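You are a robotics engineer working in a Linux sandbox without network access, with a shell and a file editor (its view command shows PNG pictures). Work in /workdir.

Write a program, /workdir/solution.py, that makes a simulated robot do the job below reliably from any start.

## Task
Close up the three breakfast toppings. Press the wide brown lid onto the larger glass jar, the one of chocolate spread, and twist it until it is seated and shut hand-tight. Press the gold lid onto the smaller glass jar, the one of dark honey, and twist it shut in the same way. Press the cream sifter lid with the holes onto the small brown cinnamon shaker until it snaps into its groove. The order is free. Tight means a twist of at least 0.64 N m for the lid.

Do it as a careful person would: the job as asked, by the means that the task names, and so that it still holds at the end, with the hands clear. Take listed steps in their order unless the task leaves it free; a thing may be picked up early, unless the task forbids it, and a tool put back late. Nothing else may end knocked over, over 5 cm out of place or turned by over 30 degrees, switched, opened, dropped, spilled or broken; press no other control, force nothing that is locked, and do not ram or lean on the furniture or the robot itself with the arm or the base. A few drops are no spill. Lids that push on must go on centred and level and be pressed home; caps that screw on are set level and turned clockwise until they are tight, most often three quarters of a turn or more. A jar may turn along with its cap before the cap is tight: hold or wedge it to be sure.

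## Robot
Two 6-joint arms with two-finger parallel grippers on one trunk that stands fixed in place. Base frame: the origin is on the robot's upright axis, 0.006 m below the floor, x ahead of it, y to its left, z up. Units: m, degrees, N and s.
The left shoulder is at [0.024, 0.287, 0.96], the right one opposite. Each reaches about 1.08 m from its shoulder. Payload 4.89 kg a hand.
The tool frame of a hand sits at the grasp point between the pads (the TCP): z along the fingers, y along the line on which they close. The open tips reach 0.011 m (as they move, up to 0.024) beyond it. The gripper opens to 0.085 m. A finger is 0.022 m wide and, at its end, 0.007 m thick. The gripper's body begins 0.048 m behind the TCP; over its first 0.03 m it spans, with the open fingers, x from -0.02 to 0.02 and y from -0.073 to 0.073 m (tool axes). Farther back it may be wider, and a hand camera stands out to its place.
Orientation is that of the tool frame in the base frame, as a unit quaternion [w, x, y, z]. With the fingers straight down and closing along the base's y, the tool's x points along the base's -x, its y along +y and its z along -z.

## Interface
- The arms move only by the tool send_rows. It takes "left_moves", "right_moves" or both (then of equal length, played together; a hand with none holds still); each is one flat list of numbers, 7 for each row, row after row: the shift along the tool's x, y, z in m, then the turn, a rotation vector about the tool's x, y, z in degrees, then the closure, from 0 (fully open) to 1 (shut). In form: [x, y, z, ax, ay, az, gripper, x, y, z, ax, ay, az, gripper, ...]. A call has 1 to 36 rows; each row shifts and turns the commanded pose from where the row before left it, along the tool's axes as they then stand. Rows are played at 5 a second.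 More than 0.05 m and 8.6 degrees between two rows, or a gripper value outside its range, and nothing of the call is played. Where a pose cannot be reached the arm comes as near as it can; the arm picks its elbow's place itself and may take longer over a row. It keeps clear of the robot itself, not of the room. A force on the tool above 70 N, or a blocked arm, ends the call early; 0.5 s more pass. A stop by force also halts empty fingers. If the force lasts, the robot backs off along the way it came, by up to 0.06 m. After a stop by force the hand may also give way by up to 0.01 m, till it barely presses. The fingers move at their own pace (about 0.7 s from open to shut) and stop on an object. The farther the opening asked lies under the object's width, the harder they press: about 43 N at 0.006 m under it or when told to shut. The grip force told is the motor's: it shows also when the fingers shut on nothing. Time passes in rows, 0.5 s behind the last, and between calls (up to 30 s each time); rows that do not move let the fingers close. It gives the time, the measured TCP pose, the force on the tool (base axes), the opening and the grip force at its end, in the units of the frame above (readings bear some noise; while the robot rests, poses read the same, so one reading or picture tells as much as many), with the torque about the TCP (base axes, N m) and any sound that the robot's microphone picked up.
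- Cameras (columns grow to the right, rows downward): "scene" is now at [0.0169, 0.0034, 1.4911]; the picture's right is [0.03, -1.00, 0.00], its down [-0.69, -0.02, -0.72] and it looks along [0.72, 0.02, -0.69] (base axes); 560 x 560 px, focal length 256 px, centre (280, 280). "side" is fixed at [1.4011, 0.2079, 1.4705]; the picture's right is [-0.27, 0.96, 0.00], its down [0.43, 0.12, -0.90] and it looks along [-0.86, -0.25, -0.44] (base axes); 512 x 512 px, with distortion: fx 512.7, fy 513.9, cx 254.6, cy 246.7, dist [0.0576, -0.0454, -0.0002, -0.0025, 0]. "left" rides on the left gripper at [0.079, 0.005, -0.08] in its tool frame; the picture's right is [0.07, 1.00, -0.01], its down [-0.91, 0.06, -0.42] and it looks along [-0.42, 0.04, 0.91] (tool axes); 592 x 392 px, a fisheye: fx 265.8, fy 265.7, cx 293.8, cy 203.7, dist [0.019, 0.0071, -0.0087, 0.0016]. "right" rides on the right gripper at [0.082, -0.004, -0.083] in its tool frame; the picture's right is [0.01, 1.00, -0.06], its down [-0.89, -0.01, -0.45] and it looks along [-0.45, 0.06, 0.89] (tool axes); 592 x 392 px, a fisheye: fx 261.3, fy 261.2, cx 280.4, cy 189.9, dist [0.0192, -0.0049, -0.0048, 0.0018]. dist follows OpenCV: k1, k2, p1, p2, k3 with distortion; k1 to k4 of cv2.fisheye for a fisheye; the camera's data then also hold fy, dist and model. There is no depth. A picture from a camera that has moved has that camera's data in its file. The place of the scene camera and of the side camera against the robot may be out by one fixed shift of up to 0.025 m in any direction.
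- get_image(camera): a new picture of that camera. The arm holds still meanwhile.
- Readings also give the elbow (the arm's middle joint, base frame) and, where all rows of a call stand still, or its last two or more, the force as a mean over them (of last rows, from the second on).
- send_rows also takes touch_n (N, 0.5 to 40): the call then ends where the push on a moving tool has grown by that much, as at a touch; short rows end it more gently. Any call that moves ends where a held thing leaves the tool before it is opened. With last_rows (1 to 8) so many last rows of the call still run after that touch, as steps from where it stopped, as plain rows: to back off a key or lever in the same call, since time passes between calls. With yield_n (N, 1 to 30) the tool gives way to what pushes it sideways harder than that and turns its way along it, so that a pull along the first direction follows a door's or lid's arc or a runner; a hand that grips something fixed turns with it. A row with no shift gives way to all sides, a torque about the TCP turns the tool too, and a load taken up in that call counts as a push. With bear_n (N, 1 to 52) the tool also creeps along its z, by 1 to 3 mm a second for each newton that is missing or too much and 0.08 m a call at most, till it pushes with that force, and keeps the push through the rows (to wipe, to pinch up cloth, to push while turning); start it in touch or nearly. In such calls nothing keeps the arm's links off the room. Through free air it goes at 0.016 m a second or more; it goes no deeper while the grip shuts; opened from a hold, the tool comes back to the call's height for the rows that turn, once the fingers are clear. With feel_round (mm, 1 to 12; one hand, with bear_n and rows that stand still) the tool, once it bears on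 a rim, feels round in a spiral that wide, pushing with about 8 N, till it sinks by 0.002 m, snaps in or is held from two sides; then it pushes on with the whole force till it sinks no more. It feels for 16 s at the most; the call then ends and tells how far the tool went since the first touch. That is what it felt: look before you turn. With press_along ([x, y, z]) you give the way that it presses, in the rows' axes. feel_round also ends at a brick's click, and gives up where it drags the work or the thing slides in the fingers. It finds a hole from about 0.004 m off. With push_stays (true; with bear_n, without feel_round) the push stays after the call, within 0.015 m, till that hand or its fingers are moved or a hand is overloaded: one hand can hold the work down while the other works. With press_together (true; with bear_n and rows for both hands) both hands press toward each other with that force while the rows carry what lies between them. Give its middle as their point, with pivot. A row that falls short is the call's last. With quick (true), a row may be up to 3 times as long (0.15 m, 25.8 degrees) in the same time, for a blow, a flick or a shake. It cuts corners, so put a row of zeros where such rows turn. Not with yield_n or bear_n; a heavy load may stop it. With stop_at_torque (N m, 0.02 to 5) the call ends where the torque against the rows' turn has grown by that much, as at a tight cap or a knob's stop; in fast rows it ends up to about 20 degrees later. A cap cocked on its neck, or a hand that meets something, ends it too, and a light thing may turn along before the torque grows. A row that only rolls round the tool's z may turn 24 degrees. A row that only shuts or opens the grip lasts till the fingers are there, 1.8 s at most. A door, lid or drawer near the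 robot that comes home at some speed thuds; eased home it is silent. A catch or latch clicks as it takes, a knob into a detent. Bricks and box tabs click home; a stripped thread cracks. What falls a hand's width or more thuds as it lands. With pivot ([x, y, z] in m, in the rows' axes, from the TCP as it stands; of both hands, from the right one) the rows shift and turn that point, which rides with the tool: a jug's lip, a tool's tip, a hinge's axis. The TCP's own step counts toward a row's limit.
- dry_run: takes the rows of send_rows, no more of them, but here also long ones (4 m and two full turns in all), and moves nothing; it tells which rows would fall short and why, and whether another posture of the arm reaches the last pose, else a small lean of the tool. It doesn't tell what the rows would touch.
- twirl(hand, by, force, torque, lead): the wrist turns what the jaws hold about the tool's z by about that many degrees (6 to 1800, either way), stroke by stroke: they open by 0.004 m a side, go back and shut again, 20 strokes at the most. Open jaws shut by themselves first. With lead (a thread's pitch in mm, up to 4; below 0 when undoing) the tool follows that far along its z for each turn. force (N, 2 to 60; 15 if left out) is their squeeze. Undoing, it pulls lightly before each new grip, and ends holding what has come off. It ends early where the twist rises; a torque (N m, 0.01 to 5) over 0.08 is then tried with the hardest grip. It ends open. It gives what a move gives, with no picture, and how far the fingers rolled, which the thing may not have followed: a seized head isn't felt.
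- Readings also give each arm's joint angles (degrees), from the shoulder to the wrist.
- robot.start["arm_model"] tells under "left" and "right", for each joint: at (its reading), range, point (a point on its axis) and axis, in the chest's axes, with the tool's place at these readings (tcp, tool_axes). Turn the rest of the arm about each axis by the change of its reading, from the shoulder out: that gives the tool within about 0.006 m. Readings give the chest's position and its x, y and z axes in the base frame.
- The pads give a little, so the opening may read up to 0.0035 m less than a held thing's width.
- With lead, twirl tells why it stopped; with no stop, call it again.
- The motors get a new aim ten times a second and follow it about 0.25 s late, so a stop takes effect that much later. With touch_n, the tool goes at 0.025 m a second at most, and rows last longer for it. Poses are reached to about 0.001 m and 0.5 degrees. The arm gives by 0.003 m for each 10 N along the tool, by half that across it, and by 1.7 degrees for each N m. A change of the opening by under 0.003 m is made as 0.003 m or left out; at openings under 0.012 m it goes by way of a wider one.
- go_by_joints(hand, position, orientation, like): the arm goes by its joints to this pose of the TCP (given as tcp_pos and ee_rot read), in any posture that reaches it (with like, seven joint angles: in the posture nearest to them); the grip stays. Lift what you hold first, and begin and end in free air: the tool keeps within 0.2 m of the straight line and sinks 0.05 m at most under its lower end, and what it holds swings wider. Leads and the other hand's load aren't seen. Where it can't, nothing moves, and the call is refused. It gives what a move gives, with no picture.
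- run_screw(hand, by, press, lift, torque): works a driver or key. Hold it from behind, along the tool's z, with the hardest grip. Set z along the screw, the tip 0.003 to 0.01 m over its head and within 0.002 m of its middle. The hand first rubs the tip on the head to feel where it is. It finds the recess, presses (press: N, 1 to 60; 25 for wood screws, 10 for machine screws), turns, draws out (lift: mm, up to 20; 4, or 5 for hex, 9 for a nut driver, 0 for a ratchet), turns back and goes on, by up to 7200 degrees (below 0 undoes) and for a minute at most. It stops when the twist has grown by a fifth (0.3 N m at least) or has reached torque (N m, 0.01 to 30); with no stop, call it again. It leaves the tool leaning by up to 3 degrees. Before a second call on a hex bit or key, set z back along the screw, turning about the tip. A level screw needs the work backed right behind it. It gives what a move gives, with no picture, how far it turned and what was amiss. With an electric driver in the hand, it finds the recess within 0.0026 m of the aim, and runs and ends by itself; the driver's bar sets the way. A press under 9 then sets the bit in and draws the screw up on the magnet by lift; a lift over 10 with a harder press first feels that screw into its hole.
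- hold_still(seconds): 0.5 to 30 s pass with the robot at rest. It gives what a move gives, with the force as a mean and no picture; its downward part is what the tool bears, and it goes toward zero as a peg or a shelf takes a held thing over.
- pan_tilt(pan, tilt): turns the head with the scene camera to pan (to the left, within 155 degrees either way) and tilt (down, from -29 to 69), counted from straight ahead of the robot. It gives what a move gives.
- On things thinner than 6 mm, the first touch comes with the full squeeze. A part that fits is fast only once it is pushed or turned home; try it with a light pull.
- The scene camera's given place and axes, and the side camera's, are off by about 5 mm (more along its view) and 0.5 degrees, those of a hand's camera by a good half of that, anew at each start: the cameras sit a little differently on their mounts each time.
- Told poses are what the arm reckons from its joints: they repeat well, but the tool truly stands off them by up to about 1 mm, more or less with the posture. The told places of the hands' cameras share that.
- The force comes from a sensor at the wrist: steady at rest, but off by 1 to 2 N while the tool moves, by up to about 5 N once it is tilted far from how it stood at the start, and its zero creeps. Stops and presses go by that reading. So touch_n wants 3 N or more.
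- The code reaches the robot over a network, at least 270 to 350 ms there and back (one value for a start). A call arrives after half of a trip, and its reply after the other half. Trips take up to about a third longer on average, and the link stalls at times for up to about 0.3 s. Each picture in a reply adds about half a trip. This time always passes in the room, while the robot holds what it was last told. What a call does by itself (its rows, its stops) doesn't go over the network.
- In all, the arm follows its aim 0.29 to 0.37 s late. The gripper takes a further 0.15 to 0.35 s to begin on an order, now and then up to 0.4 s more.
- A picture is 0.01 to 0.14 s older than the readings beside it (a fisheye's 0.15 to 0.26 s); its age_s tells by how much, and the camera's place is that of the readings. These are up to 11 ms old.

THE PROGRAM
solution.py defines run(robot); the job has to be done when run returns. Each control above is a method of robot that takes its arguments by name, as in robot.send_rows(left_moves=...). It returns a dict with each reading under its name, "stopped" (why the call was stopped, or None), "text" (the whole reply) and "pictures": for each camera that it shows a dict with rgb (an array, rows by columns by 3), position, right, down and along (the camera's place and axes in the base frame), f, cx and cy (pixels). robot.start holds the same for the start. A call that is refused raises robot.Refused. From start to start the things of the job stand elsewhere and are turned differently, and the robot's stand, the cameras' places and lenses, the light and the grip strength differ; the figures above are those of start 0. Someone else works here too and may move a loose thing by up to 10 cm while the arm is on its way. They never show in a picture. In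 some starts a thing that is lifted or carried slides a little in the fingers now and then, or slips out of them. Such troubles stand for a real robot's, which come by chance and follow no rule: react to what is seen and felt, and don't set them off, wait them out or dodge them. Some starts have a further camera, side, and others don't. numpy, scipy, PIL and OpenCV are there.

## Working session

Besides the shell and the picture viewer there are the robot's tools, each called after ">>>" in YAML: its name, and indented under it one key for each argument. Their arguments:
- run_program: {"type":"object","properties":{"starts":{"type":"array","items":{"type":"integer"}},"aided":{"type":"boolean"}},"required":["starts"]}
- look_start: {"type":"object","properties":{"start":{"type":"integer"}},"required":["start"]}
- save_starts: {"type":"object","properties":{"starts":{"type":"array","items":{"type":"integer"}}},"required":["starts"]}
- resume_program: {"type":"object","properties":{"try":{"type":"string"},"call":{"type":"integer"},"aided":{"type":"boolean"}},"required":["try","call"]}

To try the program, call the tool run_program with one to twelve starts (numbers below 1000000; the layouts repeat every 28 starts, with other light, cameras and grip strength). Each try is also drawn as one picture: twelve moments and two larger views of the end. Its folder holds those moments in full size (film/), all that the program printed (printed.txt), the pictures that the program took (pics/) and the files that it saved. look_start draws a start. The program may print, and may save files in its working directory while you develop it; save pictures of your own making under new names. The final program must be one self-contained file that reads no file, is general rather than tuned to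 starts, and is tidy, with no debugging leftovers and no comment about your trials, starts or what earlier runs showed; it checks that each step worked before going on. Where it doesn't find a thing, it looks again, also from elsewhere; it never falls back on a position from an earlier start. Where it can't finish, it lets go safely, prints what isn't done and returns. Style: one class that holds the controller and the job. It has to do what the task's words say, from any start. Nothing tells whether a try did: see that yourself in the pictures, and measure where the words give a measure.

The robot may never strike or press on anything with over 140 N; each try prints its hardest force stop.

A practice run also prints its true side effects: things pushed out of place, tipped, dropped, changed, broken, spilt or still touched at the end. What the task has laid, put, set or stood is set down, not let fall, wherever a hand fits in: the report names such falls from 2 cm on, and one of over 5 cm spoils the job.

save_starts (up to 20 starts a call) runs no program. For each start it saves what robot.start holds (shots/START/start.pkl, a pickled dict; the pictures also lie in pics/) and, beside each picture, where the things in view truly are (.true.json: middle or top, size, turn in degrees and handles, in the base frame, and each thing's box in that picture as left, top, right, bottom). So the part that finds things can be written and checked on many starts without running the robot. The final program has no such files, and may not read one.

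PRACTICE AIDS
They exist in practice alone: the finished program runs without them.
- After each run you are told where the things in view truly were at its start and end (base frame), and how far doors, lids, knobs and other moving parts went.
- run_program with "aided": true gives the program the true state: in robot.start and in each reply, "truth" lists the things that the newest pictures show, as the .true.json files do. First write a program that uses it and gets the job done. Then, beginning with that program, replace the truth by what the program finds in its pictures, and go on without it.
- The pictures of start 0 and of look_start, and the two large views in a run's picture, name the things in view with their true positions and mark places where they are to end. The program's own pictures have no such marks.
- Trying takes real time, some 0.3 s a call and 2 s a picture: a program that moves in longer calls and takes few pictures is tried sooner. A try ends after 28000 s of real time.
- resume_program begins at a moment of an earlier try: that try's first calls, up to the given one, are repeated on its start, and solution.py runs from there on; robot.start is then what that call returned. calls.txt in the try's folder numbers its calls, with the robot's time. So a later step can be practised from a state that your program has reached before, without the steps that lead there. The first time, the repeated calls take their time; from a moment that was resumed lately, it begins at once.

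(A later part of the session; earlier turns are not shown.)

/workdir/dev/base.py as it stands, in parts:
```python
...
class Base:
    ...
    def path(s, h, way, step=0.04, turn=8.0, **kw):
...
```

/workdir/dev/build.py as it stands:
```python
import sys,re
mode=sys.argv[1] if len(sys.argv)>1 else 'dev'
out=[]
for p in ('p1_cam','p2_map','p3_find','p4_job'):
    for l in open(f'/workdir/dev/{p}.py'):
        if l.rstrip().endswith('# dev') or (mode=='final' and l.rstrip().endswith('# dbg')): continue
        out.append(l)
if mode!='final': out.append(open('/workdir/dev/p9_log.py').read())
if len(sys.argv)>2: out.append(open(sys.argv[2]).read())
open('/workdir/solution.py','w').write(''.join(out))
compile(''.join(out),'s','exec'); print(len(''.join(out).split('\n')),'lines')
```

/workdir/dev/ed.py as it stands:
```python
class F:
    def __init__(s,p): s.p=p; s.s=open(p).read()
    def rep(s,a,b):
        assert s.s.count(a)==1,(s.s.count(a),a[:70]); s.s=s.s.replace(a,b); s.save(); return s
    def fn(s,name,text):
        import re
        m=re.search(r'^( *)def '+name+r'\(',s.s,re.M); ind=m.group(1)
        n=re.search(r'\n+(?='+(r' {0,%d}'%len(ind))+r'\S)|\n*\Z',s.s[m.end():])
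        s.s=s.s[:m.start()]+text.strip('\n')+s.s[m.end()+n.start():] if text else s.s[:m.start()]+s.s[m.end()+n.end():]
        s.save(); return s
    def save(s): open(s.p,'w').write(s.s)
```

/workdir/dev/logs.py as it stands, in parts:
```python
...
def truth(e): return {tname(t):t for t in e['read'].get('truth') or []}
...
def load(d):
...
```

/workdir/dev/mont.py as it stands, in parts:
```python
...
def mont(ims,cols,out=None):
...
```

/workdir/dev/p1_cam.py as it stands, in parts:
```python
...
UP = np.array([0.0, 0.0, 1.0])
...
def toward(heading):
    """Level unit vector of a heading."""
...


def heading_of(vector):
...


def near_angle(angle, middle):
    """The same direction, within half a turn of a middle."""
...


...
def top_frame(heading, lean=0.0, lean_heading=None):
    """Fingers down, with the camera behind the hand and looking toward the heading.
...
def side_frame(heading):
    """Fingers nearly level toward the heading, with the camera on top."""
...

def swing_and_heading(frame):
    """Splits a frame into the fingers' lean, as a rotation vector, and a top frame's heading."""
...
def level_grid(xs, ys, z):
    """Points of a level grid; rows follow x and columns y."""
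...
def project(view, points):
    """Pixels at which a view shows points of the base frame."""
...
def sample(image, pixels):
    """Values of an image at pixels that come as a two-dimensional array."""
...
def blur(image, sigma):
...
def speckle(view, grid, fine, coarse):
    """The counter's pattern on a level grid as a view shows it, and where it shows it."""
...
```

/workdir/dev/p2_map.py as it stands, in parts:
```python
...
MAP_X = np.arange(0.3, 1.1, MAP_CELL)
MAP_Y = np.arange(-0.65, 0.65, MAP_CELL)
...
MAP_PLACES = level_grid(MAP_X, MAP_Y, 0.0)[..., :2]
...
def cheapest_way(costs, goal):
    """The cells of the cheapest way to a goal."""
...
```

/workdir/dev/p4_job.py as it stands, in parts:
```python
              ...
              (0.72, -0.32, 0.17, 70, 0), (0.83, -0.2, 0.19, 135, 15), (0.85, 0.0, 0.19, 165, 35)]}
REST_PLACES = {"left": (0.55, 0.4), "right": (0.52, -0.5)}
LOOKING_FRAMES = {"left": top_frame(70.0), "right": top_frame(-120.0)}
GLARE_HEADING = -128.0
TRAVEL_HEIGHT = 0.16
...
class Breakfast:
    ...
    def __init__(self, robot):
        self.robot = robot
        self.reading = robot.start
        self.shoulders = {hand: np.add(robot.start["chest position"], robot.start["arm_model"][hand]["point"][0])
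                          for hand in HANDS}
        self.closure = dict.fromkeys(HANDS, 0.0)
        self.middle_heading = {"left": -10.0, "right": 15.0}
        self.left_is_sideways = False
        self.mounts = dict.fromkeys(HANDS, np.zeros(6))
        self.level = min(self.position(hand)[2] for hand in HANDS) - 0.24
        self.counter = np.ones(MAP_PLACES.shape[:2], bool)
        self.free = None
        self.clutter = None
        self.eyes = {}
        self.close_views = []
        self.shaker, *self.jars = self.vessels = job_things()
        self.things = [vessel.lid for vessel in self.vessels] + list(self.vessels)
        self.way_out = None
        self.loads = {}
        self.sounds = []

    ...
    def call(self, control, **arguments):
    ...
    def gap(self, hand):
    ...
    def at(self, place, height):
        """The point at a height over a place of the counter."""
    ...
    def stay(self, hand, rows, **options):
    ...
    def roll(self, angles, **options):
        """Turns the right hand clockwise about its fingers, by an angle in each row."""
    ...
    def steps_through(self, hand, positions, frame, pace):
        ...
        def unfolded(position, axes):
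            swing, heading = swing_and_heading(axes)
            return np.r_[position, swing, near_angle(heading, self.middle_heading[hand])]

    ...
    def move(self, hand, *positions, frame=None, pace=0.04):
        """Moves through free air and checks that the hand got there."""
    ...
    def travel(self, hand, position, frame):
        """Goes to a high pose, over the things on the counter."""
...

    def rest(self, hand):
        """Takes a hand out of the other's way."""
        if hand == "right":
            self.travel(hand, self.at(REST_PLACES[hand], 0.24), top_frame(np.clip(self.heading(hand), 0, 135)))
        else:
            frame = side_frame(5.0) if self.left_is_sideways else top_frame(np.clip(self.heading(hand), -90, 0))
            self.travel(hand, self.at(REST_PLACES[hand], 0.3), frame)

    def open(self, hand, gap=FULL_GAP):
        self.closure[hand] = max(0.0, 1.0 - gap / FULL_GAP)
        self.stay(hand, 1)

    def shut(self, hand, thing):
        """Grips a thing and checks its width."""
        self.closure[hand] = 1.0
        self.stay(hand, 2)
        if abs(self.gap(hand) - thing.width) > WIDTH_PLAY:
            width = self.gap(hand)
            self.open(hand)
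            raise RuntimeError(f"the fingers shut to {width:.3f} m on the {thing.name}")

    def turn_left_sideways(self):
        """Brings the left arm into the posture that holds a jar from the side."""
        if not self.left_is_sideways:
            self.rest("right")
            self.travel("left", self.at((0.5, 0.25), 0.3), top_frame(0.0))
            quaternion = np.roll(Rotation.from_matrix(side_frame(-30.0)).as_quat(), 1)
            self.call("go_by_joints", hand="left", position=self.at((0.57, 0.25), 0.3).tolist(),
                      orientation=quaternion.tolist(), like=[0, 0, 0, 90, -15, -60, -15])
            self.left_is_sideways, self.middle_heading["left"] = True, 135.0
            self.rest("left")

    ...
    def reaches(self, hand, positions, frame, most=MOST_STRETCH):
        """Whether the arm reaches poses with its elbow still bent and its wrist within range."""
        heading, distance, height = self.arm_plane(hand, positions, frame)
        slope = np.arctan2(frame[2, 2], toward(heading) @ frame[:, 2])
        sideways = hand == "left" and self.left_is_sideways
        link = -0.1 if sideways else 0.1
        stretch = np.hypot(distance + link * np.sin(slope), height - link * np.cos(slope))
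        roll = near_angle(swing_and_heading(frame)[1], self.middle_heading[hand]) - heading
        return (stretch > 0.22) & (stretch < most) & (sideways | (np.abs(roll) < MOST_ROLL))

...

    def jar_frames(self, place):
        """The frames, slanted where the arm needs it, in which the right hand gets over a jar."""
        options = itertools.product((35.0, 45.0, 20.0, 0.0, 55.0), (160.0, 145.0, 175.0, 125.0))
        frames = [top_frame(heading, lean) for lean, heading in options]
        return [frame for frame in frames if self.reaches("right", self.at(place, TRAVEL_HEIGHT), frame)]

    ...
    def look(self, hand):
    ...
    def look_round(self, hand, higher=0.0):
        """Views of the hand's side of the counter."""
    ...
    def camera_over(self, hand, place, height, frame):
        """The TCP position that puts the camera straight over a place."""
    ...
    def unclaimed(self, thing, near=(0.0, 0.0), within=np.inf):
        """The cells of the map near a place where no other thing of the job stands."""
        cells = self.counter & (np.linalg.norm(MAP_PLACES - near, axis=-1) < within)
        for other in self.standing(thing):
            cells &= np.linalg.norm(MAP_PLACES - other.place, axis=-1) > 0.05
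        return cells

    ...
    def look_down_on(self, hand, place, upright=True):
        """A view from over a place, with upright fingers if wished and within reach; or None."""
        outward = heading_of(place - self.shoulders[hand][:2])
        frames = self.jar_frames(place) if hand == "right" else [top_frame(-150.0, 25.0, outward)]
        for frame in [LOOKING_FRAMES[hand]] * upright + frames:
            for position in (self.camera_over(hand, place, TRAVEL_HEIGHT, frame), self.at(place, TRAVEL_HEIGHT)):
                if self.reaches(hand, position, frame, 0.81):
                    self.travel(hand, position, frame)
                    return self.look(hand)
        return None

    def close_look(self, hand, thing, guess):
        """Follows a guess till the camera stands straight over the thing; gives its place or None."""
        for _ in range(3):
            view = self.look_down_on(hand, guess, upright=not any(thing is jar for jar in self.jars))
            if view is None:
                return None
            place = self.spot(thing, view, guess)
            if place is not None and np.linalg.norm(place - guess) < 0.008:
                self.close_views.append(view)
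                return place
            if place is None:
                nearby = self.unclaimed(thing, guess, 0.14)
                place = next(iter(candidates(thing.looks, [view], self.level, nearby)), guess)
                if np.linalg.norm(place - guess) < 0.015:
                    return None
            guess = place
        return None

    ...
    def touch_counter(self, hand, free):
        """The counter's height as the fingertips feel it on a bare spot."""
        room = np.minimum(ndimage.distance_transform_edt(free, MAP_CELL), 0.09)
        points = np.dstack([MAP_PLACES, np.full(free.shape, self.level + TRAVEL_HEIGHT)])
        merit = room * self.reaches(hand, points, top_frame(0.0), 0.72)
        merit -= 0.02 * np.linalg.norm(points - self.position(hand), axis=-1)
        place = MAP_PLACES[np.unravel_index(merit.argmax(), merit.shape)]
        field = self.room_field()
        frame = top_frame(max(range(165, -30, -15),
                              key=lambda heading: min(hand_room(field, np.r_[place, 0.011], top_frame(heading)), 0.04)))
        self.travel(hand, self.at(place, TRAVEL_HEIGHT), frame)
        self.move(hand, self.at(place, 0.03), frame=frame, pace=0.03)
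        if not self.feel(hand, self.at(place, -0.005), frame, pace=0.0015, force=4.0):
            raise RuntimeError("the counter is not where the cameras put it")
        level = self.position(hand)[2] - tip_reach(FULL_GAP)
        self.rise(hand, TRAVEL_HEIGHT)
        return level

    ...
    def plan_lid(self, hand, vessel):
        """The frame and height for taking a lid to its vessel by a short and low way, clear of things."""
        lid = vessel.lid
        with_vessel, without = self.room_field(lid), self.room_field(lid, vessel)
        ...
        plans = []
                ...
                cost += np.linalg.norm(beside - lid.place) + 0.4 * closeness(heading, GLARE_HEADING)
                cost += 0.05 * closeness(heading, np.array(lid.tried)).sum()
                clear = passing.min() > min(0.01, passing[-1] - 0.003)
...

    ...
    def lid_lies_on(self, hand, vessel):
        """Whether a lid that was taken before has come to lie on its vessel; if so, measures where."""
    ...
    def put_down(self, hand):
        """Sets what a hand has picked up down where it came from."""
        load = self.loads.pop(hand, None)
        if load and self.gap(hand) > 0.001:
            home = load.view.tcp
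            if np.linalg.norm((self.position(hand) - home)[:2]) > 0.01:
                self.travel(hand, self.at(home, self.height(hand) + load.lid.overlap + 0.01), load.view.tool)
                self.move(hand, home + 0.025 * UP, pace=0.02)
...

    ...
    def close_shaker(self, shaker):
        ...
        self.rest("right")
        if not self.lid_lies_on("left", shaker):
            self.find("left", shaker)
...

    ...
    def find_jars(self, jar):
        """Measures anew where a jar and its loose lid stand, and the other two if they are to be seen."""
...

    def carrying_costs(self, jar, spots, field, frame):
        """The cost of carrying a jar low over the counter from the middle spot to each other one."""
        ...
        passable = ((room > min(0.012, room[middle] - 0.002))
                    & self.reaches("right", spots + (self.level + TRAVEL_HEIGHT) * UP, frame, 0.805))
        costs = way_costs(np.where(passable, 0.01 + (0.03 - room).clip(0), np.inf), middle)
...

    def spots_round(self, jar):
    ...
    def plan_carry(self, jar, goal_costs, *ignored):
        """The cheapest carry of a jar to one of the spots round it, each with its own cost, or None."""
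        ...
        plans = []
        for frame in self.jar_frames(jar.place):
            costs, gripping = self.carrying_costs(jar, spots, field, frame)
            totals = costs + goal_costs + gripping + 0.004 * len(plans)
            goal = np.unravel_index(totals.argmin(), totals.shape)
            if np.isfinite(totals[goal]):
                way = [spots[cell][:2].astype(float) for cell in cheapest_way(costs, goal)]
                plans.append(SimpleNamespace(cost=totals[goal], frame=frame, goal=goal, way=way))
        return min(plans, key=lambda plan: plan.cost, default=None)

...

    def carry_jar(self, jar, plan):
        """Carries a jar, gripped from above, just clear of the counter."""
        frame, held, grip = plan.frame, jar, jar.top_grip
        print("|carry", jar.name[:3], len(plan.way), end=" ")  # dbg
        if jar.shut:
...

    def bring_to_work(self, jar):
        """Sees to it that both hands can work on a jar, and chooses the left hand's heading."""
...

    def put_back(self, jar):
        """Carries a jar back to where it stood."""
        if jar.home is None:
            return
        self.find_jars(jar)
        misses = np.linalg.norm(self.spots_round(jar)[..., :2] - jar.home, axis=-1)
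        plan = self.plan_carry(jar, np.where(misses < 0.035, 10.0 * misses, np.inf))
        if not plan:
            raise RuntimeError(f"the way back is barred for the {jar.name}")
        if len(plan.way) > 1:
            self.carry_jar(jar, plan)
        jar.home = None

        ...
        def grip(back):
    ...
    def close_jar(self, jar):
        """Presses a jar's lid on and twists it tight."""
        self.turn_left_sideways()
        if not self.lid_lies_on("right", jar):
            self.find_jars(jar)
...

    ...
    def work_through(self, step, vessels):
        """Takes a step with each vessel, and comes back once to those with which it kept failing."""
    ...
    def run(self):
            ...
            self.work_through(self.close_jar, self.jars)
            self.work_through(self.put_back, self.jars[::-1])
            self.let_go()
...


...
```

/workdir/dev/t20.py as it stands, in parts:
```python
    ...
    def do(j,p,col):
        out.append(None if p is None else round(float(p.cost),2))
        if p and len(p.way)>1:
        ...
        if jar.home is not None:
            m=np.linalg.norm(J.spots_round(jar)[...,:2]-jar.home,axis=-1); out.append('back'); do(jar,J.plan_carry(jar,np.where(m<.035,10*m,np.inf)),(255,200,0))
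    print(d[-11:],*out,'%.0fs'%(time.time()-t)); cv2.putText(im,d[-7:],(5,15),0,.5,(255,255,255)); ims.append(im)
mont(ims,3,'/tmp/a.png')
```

View /tmp/a.png

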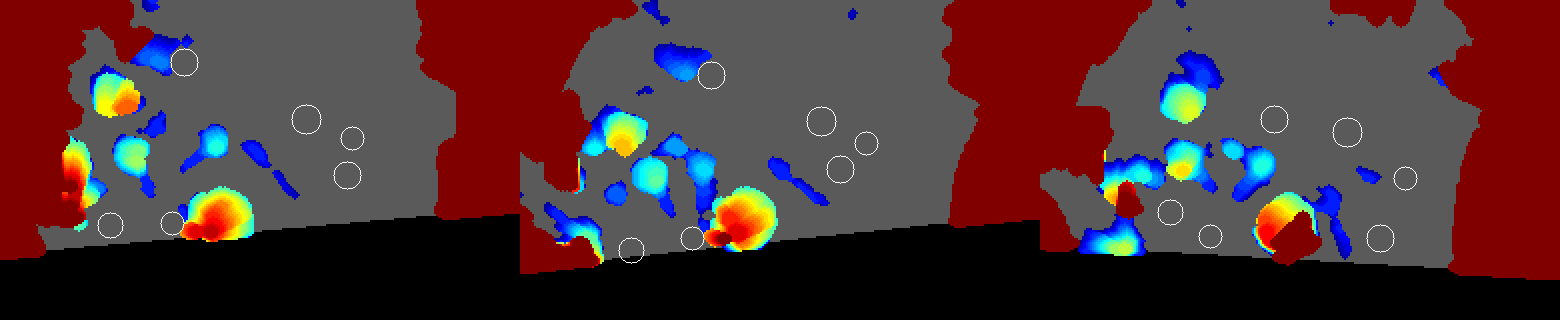

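```bash
cd /workdir/dev; cp p4_job.py /tmp/p4_before.py; cat > /tmp/e.py <<'E'
import sys; sys.path.insert(0,'/workdir/dev')
from ed import F
f=F('/workdir/dev/p4_job.py')
f.rep('''REST_PLACES = {"left": (0.55, 0.4), "right": (0.52, -0.5)}
''','''MIDDLE_HEADINGS = {"left": -10.0, "right": 15.0}
''')
f.rep('''        self.middle_heading = {"left": -10.0, "right": 15.0}
''','')
f.fn('heading','''    def unwound(self, hand, heading):
        """The same heading within the wrist's range."""
        return near_angle(heading, 135.0 if hand == "left" and self.left_is_sideways else MIDDLE_HEADINGS[hand])

    def heading(self, hand):
        return self.unwound(hand, swing_and_heading(self.frame(hand))[1])
''')
f.rep('''near_angle(heading, self.middle_heading[hand])]''','''self.unwound(hand, heading)]''')
f.fn('rest','''    def rest(self, hand):
        """Takes a hand out of the other's way."""
        if hand == "right":
            position, frame = self.at((0.52, -0.5), 0.24), top_frame(np.clip(self.heading(hand), 0, 135))
        else:
            position = self.at((0.55, 0.4), 0.3)
            frame = side_frame(5.0) if self.left_is_sideways else top_frame(np.clip(self.heading(hand), -90, 0))
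        if np.linalg.norm(self.position(hand) - position) > 0.02:
            self.travel(hand, position, frame)

    def bring_in(self, hand, sideways=False):
        """Rests the other hand; the left arm takes its posture for work from above or from the side."""
        self.rest("left" if hand == "right" else "right")
        if hand == "left" and sideways != self.left_is_sideways:
            postures = [(self.at((0.5, 0.25), 0.3), top_frame(0.0), [0, 0, 0, 85, 80, 90, 0]),
                        (self.at((0.57, 0.25), 0.3), side_frame(-30.0), [0, 0, 0, 90, -15, -60, -15])]
            self.travel(hand, *postures[not sideways][:2])
            position, frame, joints = postures[sideways]
            quaternion = np.roll(Rotation.from_matrix(frame).as_quat(), 1)
            self.call("go_by_joints", hand=hand, position=position.tolist(), orientation=quaternion.tolist(),
                      like=joints)
            self.left_is_sideways = sideways
''')
f.fn('turn_left_sideways','')
f.rep('''        sideways = hand == "left" and self.left_is_sideways
        link''','''        sideways = frame[2, 2] > -0.3
        link''')
f.rep('''near_angle(swing_and_heading(frame)[1], self.middle_heading[hand]) - heading''','''near_angle(swing_and_heading(frame)[1], MIDDLE_HEADINGS[hand]) - heading''')
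f.fn('jar_frames','''    def jar_frames(self, hand, place):
        """The frames, slanted where the arm needs it, in which a hand gets over a jar."""
        options = itertools.product((35.0, 45.0, 20.0, 0.0, 55.0), (160.0, 145.0, 175.0, 125.0))
        frames = [top_frame(heading, lean) for lean, heading in options]
        return [frame for frame in frames if self.reaches(hand, self.at(place, TRAVEL_HEIGHT), frame)]

    def jar_hand(self, place):
        """The hand that looks at a jar: the right one, or the left one beyond its reach."""
        return "left" if place[1] < self.shoulders["left"][1] and not self.jar_frames("right", place) else "right"
''')
f.rep('''        views = []
        for x, y, height''','''        self.bring_in(hand)
        views = []
        for x, y, height''')
f.rep('''        outward = heading_of(place - self.shoulders[hand][:2])
        frames = self.jar_frames(place) if hand == "right" else [top_frame(-150.0, 25.0, outward)]
        for frame in [LOOKING_FRAMES[hand]] * upright + frames:
''','''        for frame in [LOOKING_FRAMES[hand]] * upright + self.jar_frames(hand, place):
''')
f.rep('''                    self.travel(hand, position, frame)
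                    return self.look(hand)''','''                    self.bring_in(hand)
                    self.travel(hand, position, frame)
                    return self.look(hand)''')
f.rep('''        for _ in range(3):
            view = self.look_down_on(hand, guess, upright=not any(thing is jar for jar in self.jars))
''','''        is_jar = any(thing is jar for jar in self.jars)
        for _ in range(3):
            view = self.look_down_on(self.jar_hand(guess) if is_jar else hand, guess, upright=not is_jar)
''')
f.rep('''        self.travel(hand, self.at(place, TRAVEL_HEIGHT), frame)
        self.move(hand, self.at(place, 0.03)''','''        self.bring_in(hand)
        self.travel(hand, self.at(place, TRAVEL_HEIGHT), frame)
        self.move(hand, self.at(place, 0.03)''')
f.rep('''        self.rest("right")
        views = self.look_round("left")
        self.rest("left")
        views += self.look_round("right")
''','''        views = self.look_round("left") + self.look_round("right")
''')
f.rep('''        self.rest("right")
        if not self.lid_lies_on("left", shaker):''','''        if not self.lid_lies_on("left", shaker):''')
f.rep('''cost += 0.05 * closeness''','''cost += 0.1 * closeness''')
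f.rep('''        load = self.loads.pop(hand, None)
        if load and self.gap(hand) > 0.001:
''','''        load = self.loads.pop(hand, None)
        if load:
            self.stay(hand, 3)
        if load and self.gap(hand) > 0.001:
''')
f.rep('''def carrying_costs(self, jar, spots, field, frame):''','''def carrying_costs(self, hand, jar, spots, field, frame):''')
f.rep('''self.reaches("right", spots + (self.level + TRAVEL_HEIGHT) * UP, frame, 0.805))''','''self.reaches(hand, spots + (self.level + TRAVEL_HEIGHT) * UP, frame, 0.805))''')
f.rep('''        for frame in self.jar_frames(jar.place):
            costs, gripping = self.carrying_costs(jar, spots, field, frame)
            totals = costs + goal_costs + gripping + 0.004 * len(plans)
            goal = np.unravel_index(totals.argmin(), totals.shape)
            if np.isfinite(totals[goal]):
                way = [spots[cell][:2].astype(float) for cell in cheapest_way(costs, goal)]
                plans.append(SimpleNamespace(cost=totals[goal], frame=frame, goal=goal, way=way))
''','''        for hand, handicap in (("right", 0.0), ("left", 0.2)):
            for frame in self.jar_frames(hand, jar.place):
                costs, gripping = self.carrying_costs(hand, jar, spots, field, frame)
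                totals = costs + goal_costs + gripping + handicap + 0.004 * len(plans)
                goal = np.unravel_index(totals.argmin(), totals.shape)
                if np.isfinite(totals[goal]):
                    way = [spots[cell][:2].astype(float) for cell in cheapest_way(costs, goal)]
                    plans.append(SimpleNamespace(cost=totals[goal], hand=hand, frame=frame, goal=goal, way=way))
''')
a=f.s.index('    def carry_jar'); b=f.s.index('    def bring_to_work')
body=f.s[a:b].replace('"right"','hand').replace('frame, held, grip = plan.frame,','hand, frame, held, grip = plan.hand, plan.frame,')
body=body.replace('''        self.travel(hand,''','''        self.bring_in(hand)
        self.travel(hand,''').replace('print("|carry", ','print("|carry", hand[0], ')
f.s=f.s[:a]+body+f.s[b:]; f.save()
f.rep('''        self.rest("right")
        self.travel("left", self.at(grip(0.07), 0.19), side)''','''        self.bring_in("left", sideways=True)
        self.travel("left", self.at(grip(0.07), 0.19), side)''')
f.rep('''        self.turn_left_sideways()
''','')
E
python /tmp/e.py; grep -n "middle_heading\|REST_PL\|turn_left" p4_job.py; sed -i 's/^def sideways(J).*/def sideways(J): J.left_is_sideways=True/' state.py; sed -i 's/out.append(None if p is None else round(float(p.cost),2))/out.append(None if p is None else getattr(p,"hand","-")[0]+str(round(float(p.cost),2)))/' t20.py; python build.py dev; sed -n 160,190p p4_job.py; python - <<'E'
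from logs import *
L=load('../runs/021_start12'); T={}
for e in L: T.update(truth(e))
print({k:round(v['foot_top_z'][1]-0.914,3) for k,v in T.items() if 'foot_top_z' in v})
E
```

```text
1402 lines

    def bring_in(self, hand, sideways=False):
        """Rests the other hand; the left arm takes its posture for work from above or from the side."""
        self.rest("left" if hand == "right" else "right")
        if hand == "left" and sideways != self.left_is_sideways:
            postures = [(self.at((0.5, 0.25), 0.3), top_frame(0.0), [0, 0, 0, 85, 80, 90, 0]),
                        (self.at((0.57, 0.25), 0.3), side_frame(-30.0), [0, 0, 0, 90, -15, -60, -15])]
            self.travel(hand, *postures[not sideways][:2])
            position, frame, joints = postures[sideways]
            quaternion = np.roll(Rotation.from_matrix(frame).as_quat(), 1)
            self.call("go_by_joints", hand=hand, position=position.tolist(), orientation=quaternion.tolist(),
                      like=joints)
            self.left_is_sideways = sideways

    def open(self, hand, gap=FULL_GAP):
        self.closure[hand] = max(0.0, 1.0 - gap / FULL_GAP)
        self.stay(hand, 1)

    def shut(self, hand, thing):
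        """Grips a thing and checks its width."""
        self.closure[hand] = 1.0
        self.stay(hand, 2)
        if abs(self.gap(hand) - thing.width) > WIDTH_PLAY:
            width = self.gap(hand)
            self.open(hand)
            raise RuntimeError(f"the fingers shut to {width:.3f} m on the {thing.name}")

    # ------------------------------------------------------------ reach and room

    def arm_plane(self, hand, positions, frame):
        """The heading of the arm's plane, and the wrist's distance and height in it."""
{'shaker': 0.046, 'choc': 0.11, 'honey': 0.096, 'half-cup measure': 0.047, 'brown': 0.02, 'breakfast bowl': 0.067, 'sifter': 0.057, 'eggshell': 0.056, 'quarter-cup measure': 0.036, 'small plastic cup': 0.036, 'gold': 0.014, 'glass measuring jug': 0.094, 'blue-rimmed ramekin': 0.062, 'spoon': 0.017, 'canister lid': 0.157, 'kitchen scale': 0.018, 'oats canister': 0.118, 'apple': 0.067}
```

>>> run_program:
  starts: [23,24]
  aided: true

```text
start 23: the program ran to its end; ended at 795 s after 318 calls; force stops 0; side effects: none; picture: runs/023_start23/film.png
truly, at the start (base frame, m): cinnamon shaker middle [0.537, 0.225, 0.94], turned -56.0 degrees; choc spread jar middle [0.797, -0.117, 0.972], turned 85.0 degrees; honey jar middle [0.946, 0.183, 0.965], turned -19.0 degrees; sifter lid middle [0.533, 0.374, 0.925], turned 4.0 degrees; eggshell middle [0.624, 0.4, 0.93], turned 43.0 degrees; breakfast bowl middle [0.553, 0.094, 0.951], turned 33.0 degrees; glass measuring jug middle [0.565, 0.489, 0.964], turned 54.0 degrees; half-cup measure middle [0.673, 0.299, 0.933], turned -155.0 degrees; lid middle [0.661, -0.222, 0.927], turned 5.0 degrees; eggshell middle [0.683, 0.442, 0.938], turned 3.0 degrees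; spoon middle [0.672, -0.032, 0.925], turned 43.0 degrees; canister lid middle [0.718, 0.556, 1.052], turned -36.0 degrees; quarter-cup measure middle [0.718, 0.141, 0.929], turned 129.0 degrees; small plastic cup middle [0.779, 0.238, 0.935], turned -3.0 degrees; lid middle [0.755, -0.231, 0.924], turned 5.0 degrees; oats canister middle [0.718, 0.556, 0.976], turned -36.0 degrees
truly, at the end (base frame, m): cinnamon shaker middle [0.538, 0.224, 0.94], turned -56.0 degrees; choc spread jar middle [0.795, -0.112, 0.972], turned 91.0 degrees; honey jar middle [0.946, 0.183, 0.965], turned -14.0 degrees; glass measuring jug middle [0.565, 0.489, 0.964], turned 54.0 degrees; canister lid middle [0.718, 0.556, 1.052], turned -36.0 degrees; eggshell middle [0.624, 0.4, 0.93], turned 43.0 degrees; sifter lid middle [0.538, 0.224, 0.967], turned -6.0 degrees; eggshell middle [0.683, 0.442, 0.938], turned 3.0 degrees; half-cup measure middle [0.673, 0.299, 0.933], turned -155.0 degrees; oats canister middle [0.718, 0.556, 0.976], turned -36.0 degrees; kitchen scale middle [0.686, -0.704, 0.926], turned -85.0 degrees; kitchen scale tare button middle [0.605, -0.766, 0.936], slid to -0.0 (shut 0.0, open 0.002); small plastic cup middle [0.779, 0.238, 0.935], turned -3.0 degrees; breakfast bowl middle [0.553, 0.094, 0.951], turned 33.0 degrees; blue-rimmed ramekin middle [0.86, 0.362, 0.948], turned 59.0 degrees; quarter-cup measure middle [0.718, 0.141, 0.929], turned 129.0 degrees
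truly, parts that move: kitchen scale tare button slides from 0 (shut) to 2 (open) mm: -0 at the start, -0 to -0 on the way, -0 at the end; pantry cupboard drawer slides from 0 (shut) to 445 (open) mm: 0 at the start, 0 to 0 on the way, 0 at the end; top utensil unit drawer slides from 0 (shut) to 445 (open) mm: 0 at the start, 0 to 0 on the way, 0 at the end
|picked sif 70 0.91 |d 3.1 |f 25.0 |end 4.6 |picked bro 170 0.69 |d 13.4 |pressed 13.6 |268:1.12 |carry r cho 12 |carry l hon 31 |picked gol -70 0.74 |slid 2 3 |slid 2 3 |d 7.9 |slid 2 3 |pressed 7.8 |285:0.97 |carry l hon 31 |carry r cho 12

start 24: the program ran to its end; ended at 724 s after 307 calls; force stops 0; side effects: honey was pushed out of place; picture: runs/023_start24/film.png
truly, at the start (base frame, m): cinnamon shaker middle [0.507, 0.218, 0.937], turned 18.0 degrees; choc spread jar middle [0.791, -0.104, 0.969], turned -19.0 degrees; honey jar middle [0.92, 0.169, 0.962], turned 63.0 degrees; breakfast bowl middle [0.552, 0.084, 0.948], turned 7.0 degrees; quarter-cup measure middle [0.636, 0.192, 0.926], turned 177.0 degrees; half-cup measure middle [0.622, 0.302, 0.93], turned -151.0 degrees; sifter lid middle [0.476, 0.365, 0.922], turned 3.0 degrees; eggshell middle [0.606, 0.405, 0.927], turned 26.0 degrees; small plastic cup middle [0.733, 0.256, 0.932], turned 22.0 degrees; glass measuring jug middle [0.473, 0.487, 0.961], turned 63.0 degrees; lid middle [0.676, -0.147, 0.924], turned 9.0 degrees; spoon middle [0.639, -0.049, 0.922], turned 53.0 degrees; blue-rimmed ramekin middle [0.767, 0.382, 0.945], turned 66.0 degrees; eggshell middle [0.645, 0.514, 0.935], turned -41.0 degrees; lid middle [0.741, -0.216, 0.921], turned 10.0 degrees
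truly, at the end (base frame, m): cinnamon shaker middle [0.507, 0.218, 0.937], turned 18.0 degrees; choc spread jar middle [0.79, -0.105, 0.969], turned -20.0 degrees; honey jar middle [0.599, -0.217, 0.962], turned 61.0 degrees; glass measuring jug middle [0.473, 0.487, 0.961], turned 63.0 degrees; eggshell middle [0.606, 0.405, 0.927], turned 26.0 degrees; half-cup measure middle [0.622, 0.302, 0.93], turned -151.0 degrees; sifter lid middle [0.507, 0.218, 0.964], turned 3.0 degrees; eggshell middle [0.645, 0.514, 0.935], turned -41.0 degrees; canister lid middle [0.758, 0.571, 1.049], turned 11.0 degrees; lid middle [0.599, -0.217, 1.007], turned 98.0 degrees; kitchen scale middle [0.678, -0.693, 0.923], turned -84.0 degrees; kitchen scale tare button middle [0.598, -0.757, 0.933], slid to -0.0 (shut 0.0, open 0.002); blue-rimmed ramekin middle [0.767, 0.382, 0.945], turned 66.0 degrees; small plastic cup middle [0.733, 0.256, 0.932], turned 22.0 degrees; quarter-cup measure middle [0.636, 0.192, 0.926], turned 177.0 degrees; oats canister middle [0.758, 0.571, 0.973], turned 11.0 degrees
truly, parts that move: kitchen scale tare button slides from 0 (shut) to 2 (open) mm: -0 at the start, -0 to -0 on the way, -0 at the end; pantry cupboard drawer slides from 0 (shut) to 445 (open) mm: 0 at the start, 0 to 0 on the way, 0 at the end; top utensil unit drawer slides from 0 (shut) to 445 (open) mm: 0 at the start, 0 to 0 on the way, 0 at the end
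|picked sif 120 0.89 |d 3.0 |f 25.0 |end 4.1 |picked bro 150 0.73 |d 13.6 |pressed 13.4 |273:1.30 |carry l hon 40 |picked gol 40 0.78 |d 7.4 |pressed 7.4 |257:0.44 |275:1.01 Setback: the way back is barred for the honey jar.
Setback: the way back is barred for the honey jar.
Setback: the way back is barred for the honey jar.
Setback: the way back is barred for the honey jar.
Setback: the way back is barred for the honey jar.
Setback: the way back is barred for the honey jar.
Not done: the honey jar is not back in its place.
```

```bash
cd /workdir/dev; cat > /tmp/e.py <<'E'
import sys; sys.path.insert(0,'/workdir/dev')
from ed import F
f=F('/workdir/dev/p4_job.py')
f.fn('put_back','''    def put_back(self, jar):
        """Carries a jar back to where it stood; a long way may take one leg for each hand."""
        for _ in range(2):
            self.find_jars(jar)
            plan = self.plan_carry(jar, 10.0 * np.linalg.norm(self.spots_round(jar)[..., :2] - jar.home, axis=-1))
            if plan and len(plan.way) > 1:
                self.carry_jar(jar, plan)
            if np.linalg.norm(jar.place - jar.home) < 0.03:
                jar.home = None
                return
        raise RuntimeError(f"the way back is barred for the {jar.name}")
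''')
f.rep('''self.work_through(self.put_back, self.jars[::-1])''','''self.work_through(self.put_back, [jar for jar in self.jars[::-1] if jar.home is not None])''')
f.rep('''GLARE_HEADING = ''','''LOOKING_HEIGHTS = {"left": 0.185, "right": 0.16}
GLARE_HEADING = ''')
f.rep('''        for frame in [LOOKING_FRAMES[hand]] * upright + self.jar_frames(hand, place):
            for position in (self.camera_over(hand, place, TRAVEL_HEIGHT, frame), self.at(place, TRAVEL_HEIGHT)):
''','''        height = LOOKING_HEIGHTS[hand]
        for frame in [LOOKING_FRAMES[hand]] * upright + self.jar_frames(hand, place):
            for position in (self.camera_over(hand, place, height, frame), self.at(place, height)):
''')
f.rep('''        cells = self.counter & (np.linalg.norm(MAP_PLACES - near, axis=-1) < within)
''','''        cells = self.counter & (np.abs(MAP_Y) < 0.53) & (np.linalg.norm(MAP_PLACES - near, axis=-1) < within)
''')
E
python /tmp/e.py; python build.py dev; sed -i 's/np.where(m<.035,10\*m,np.inf)/10*m/; s/^    print(d\[-11:\],\*out,/    out.append([round(float(np.linalg.norm(j.place-j.home)),3) for j in J.jars if j.home is not None]); print(d[-11:],*out,/' t20.py; rm -f ../runs/02*/map.pkl; nproc; time python t20.py '023_*' '022_start2[0125]' 2>&1 | tail -20
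```

```text
1403 lines
2
022_start20 h70 -0.0 h170 r0.55 h50 back r0.56 [0.0] 9s
022_start21 h80 -0.0 h160 r0.69 h60 back r0.63 [0.0] 8s
022_start22 h40 r0.06 h170 r0.45 h10 back r0.44 back r0.04 [0.0, 0.0] 16s
022_start25 h120 r0.11 h160 r0.61 h-10 back r0.52 back r0.07 [0.0, 0.0] 15s
023_start23 h50 -0.0 h170 park r0.15 l0.59 h-70^ back l0.63 back r0.15 [0.0, 0.0] 21s
023_start24 h90 -0.0 h160 l0.83 h20 back r1.33 [0.036] 10s
real	1m38.056s
user	1m34.745s
sys	0m3.771s
```

View /tmp/a.png

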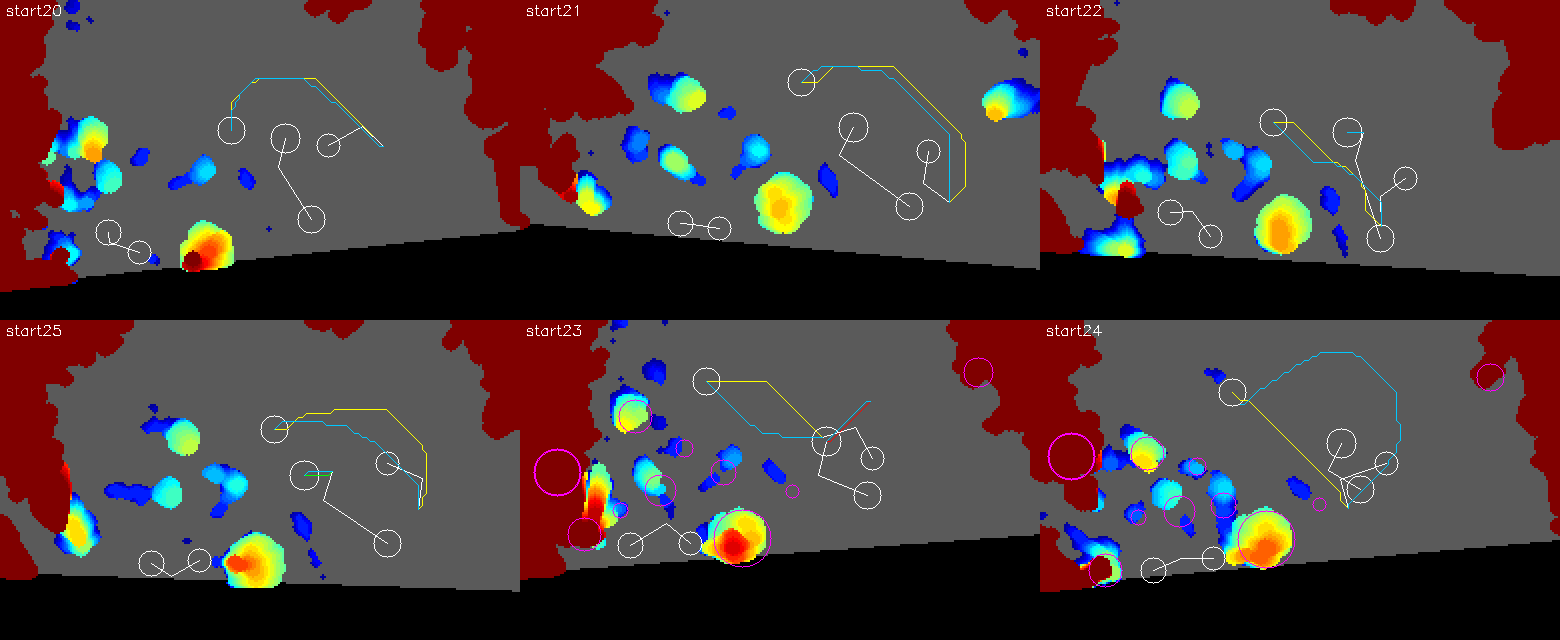

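```bash
cd /workdir/dev; cat > t30.py <<'E'
from state import *
def survey_views(d):
    L=load(d); G=[e for e in L if e['name']=='get_image']
    S=[e for e in G if 'survey' in e['where']][3:]; after=[e for e in G if 'survey' not in e['where']][0]
    for e in S: e['level'],e['mounts']=after['level'],after['mounts']
    T={}
    for e in L[:S[-1]['i']]: T.update(truth(e))
    return [view(e) for e in S],after['level'],T,after['places']
RUNS=['016_start%d'%i for i in (11,14,15,16,17,9)]+['020_start%d'%i for i in (0,10,12,13,3,5)]+['021_start8','021_start40','023_start23','023_start24']
if __name__=='__main__':
    ims=[]
    for r in RUNS[::2]:
        V,level,T,_=survey_views('../runs/'+r); c=T['spoon']['centre']
        grid=level_grid(c[0]+np.arange(-.12,.12,.00125),c[1]+np.arange(-.12,.12,.00125),level)
        rgb=0;w=0;en=0
        for v in V:
            p,sh=speckle(v,grid,1.1,2.2); d=np.linalg.norm(grid-v.position,axis=-1); k=sh*((v.position[2]-level)/d/d)**4
            rgb=rgb+sample(v.rgb,project(v,grid))*k[...,None]; w=w+k
        im=rgb/(w[...,None]+1e-9); ims.append(cv2.resize(bgr(im*1.4),None,fx=2,fy=2))
    mont(ims,4,'/tmp/a.png')
E
python t30.py
```

```text
(no output)
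```

View /tmp/a.png

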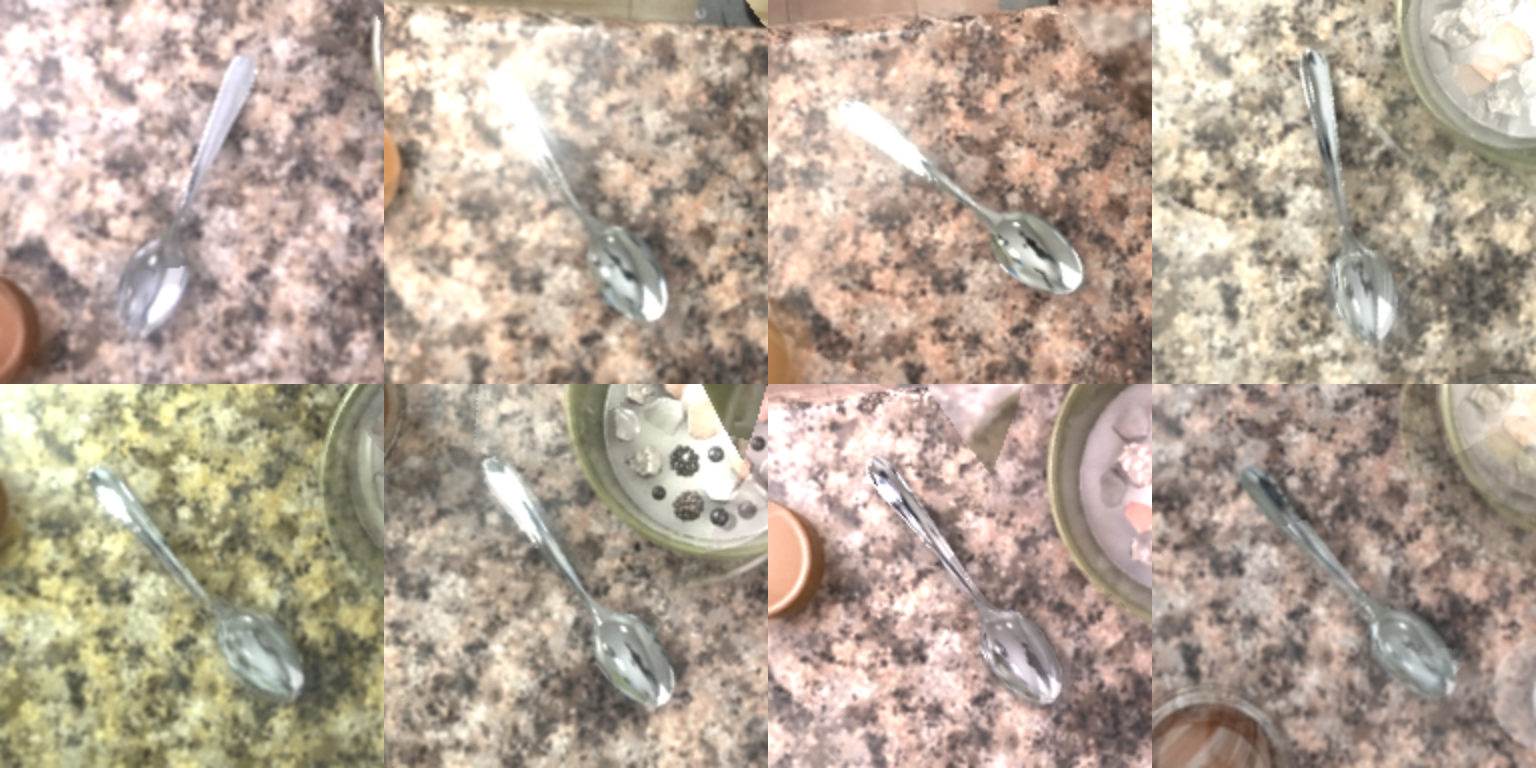

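```bash
cd /workdir/dev; cat > t31.py <<'E'
from t30 import *
import time
def streaks(views, level):
    cell=0.00125
    grid=level_grid(np.arange(4*len(MAP_X))*cell+MAP_X[0],np.arange(4*len(MAP_Y))*cell+MAP_Y[0],level)
    total=weight=1e-9
    for view in views:
        pattern,shown=speckle(view,grid,1.0,8.0)
        nearness=shown/((grid-view.position.astype(np.float32))**2).sum(-1)**3
        total,weight=total+pattern*nearness,weight+nearness
    down,right=np.gradient(total/weight)
    least=np.inf
    for x,y,_ in toward(np.arange(0.,180.,9.)):
        line=np.zeros((49,49),np.float32); end=np.rint([24*y,24*x]).astype(int)
        cv2.line(line,24-end,24+end,1.0,3)
        least=np.minimum(least,cv2.filter2D(np.abs(float(x)*down+float(y)*right),-1,line/line.sum()))
    return least/blur(np.hypot(down,right),25.)/0.637
ims=[]
for r in RUNS:
    V,level,T,_=survey_views('../runs/'+r); t=time.time(); s=streaks(V,level); dt=time.time()-t
    sp=T['spoon']; pts=np.array(sp['centre'])[:2]-np.outer(np.arange(0,.09,.015),toward(sp['yaw'])[:2])
    ij=np.rint((pts-[MAP_X[0],MAP_Y[0]])/.00125).astype(int); m=ndimage.minimum_filter(s,7)
    print(r,np.round(m[ij[:,0],ij[:,1]],2),'%.1fs'%dt)
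    im=cv2.cvtColor((np.clip(s,0,1)*255).astype('u1'),cv2.COLOR_GRAY2BGR); im[s<.55]=(0,200,255); im[s<.45]=(0,0,255)
    ims.append(cv2.resize(im[60:600,160:760][::-1,::-1],None,fx=.6,fy=.6,interpolation=cv2.INTER_AREA))
mont(ims,4,'/tmp/a.png')
E
python t31.py
```

```text
016_start11 [0.42 0.33 0.21 0.15 0.13 0.17] 1.2s
016_start14 [0.63 0.61 0.6  0.42 0.41 0.51] 1.1s
016_start15 [0.48 0.53 0.42 0.33 0.22 0.24] 1.1s
016_start16 [0.58 0.52 0.39 0.33 0.29 0.4 ] 1.0s
016_start17 [0.4  0.46 0.46 0.4  0.26 0.3 ] 1.0s
016_start9 [0.69 0.57 0.47 0.38 0.36 0.35] 1.0s
020_start0 [0.52 0.43 0.37 0.3  0.29 0.43] 1.2s
020_start10 [0.39 0.42 0.42 0.38 0.44 0.62] 1.2s
020_start12 [0.46 0.56 0.52 0.52 0.58 0.5 ] 1.2s
020_start13 [0.51 0.5  0.34 0.25 0.23 0.34] 1.1s
020_start3 [0.46 0.44 0.37 0.33 0.42 0.55] 1.2s
020_start5 [0.56 0.46 0.43 0.43 0.4  0.54] 1.2s
021_start8 [0.48 0.46 0.46 0.41 0.48 0.51] 1.2s
021_start40 [0.56 0.52 0.52 0.46 0.47 0.45] 1.2s
023_start23 [0.39 0.45 0.61 0.61 0.63 0.65] 1.2s
023_start24 [0.61 0.52 0.54 0.53 0.69 0.75] 1.3s/workdir/dev/t31.py:17: RuntimeWarning: divide by zero encountered in divide
  return least/blur(np.hypot(down,right),25.)/0.637
```

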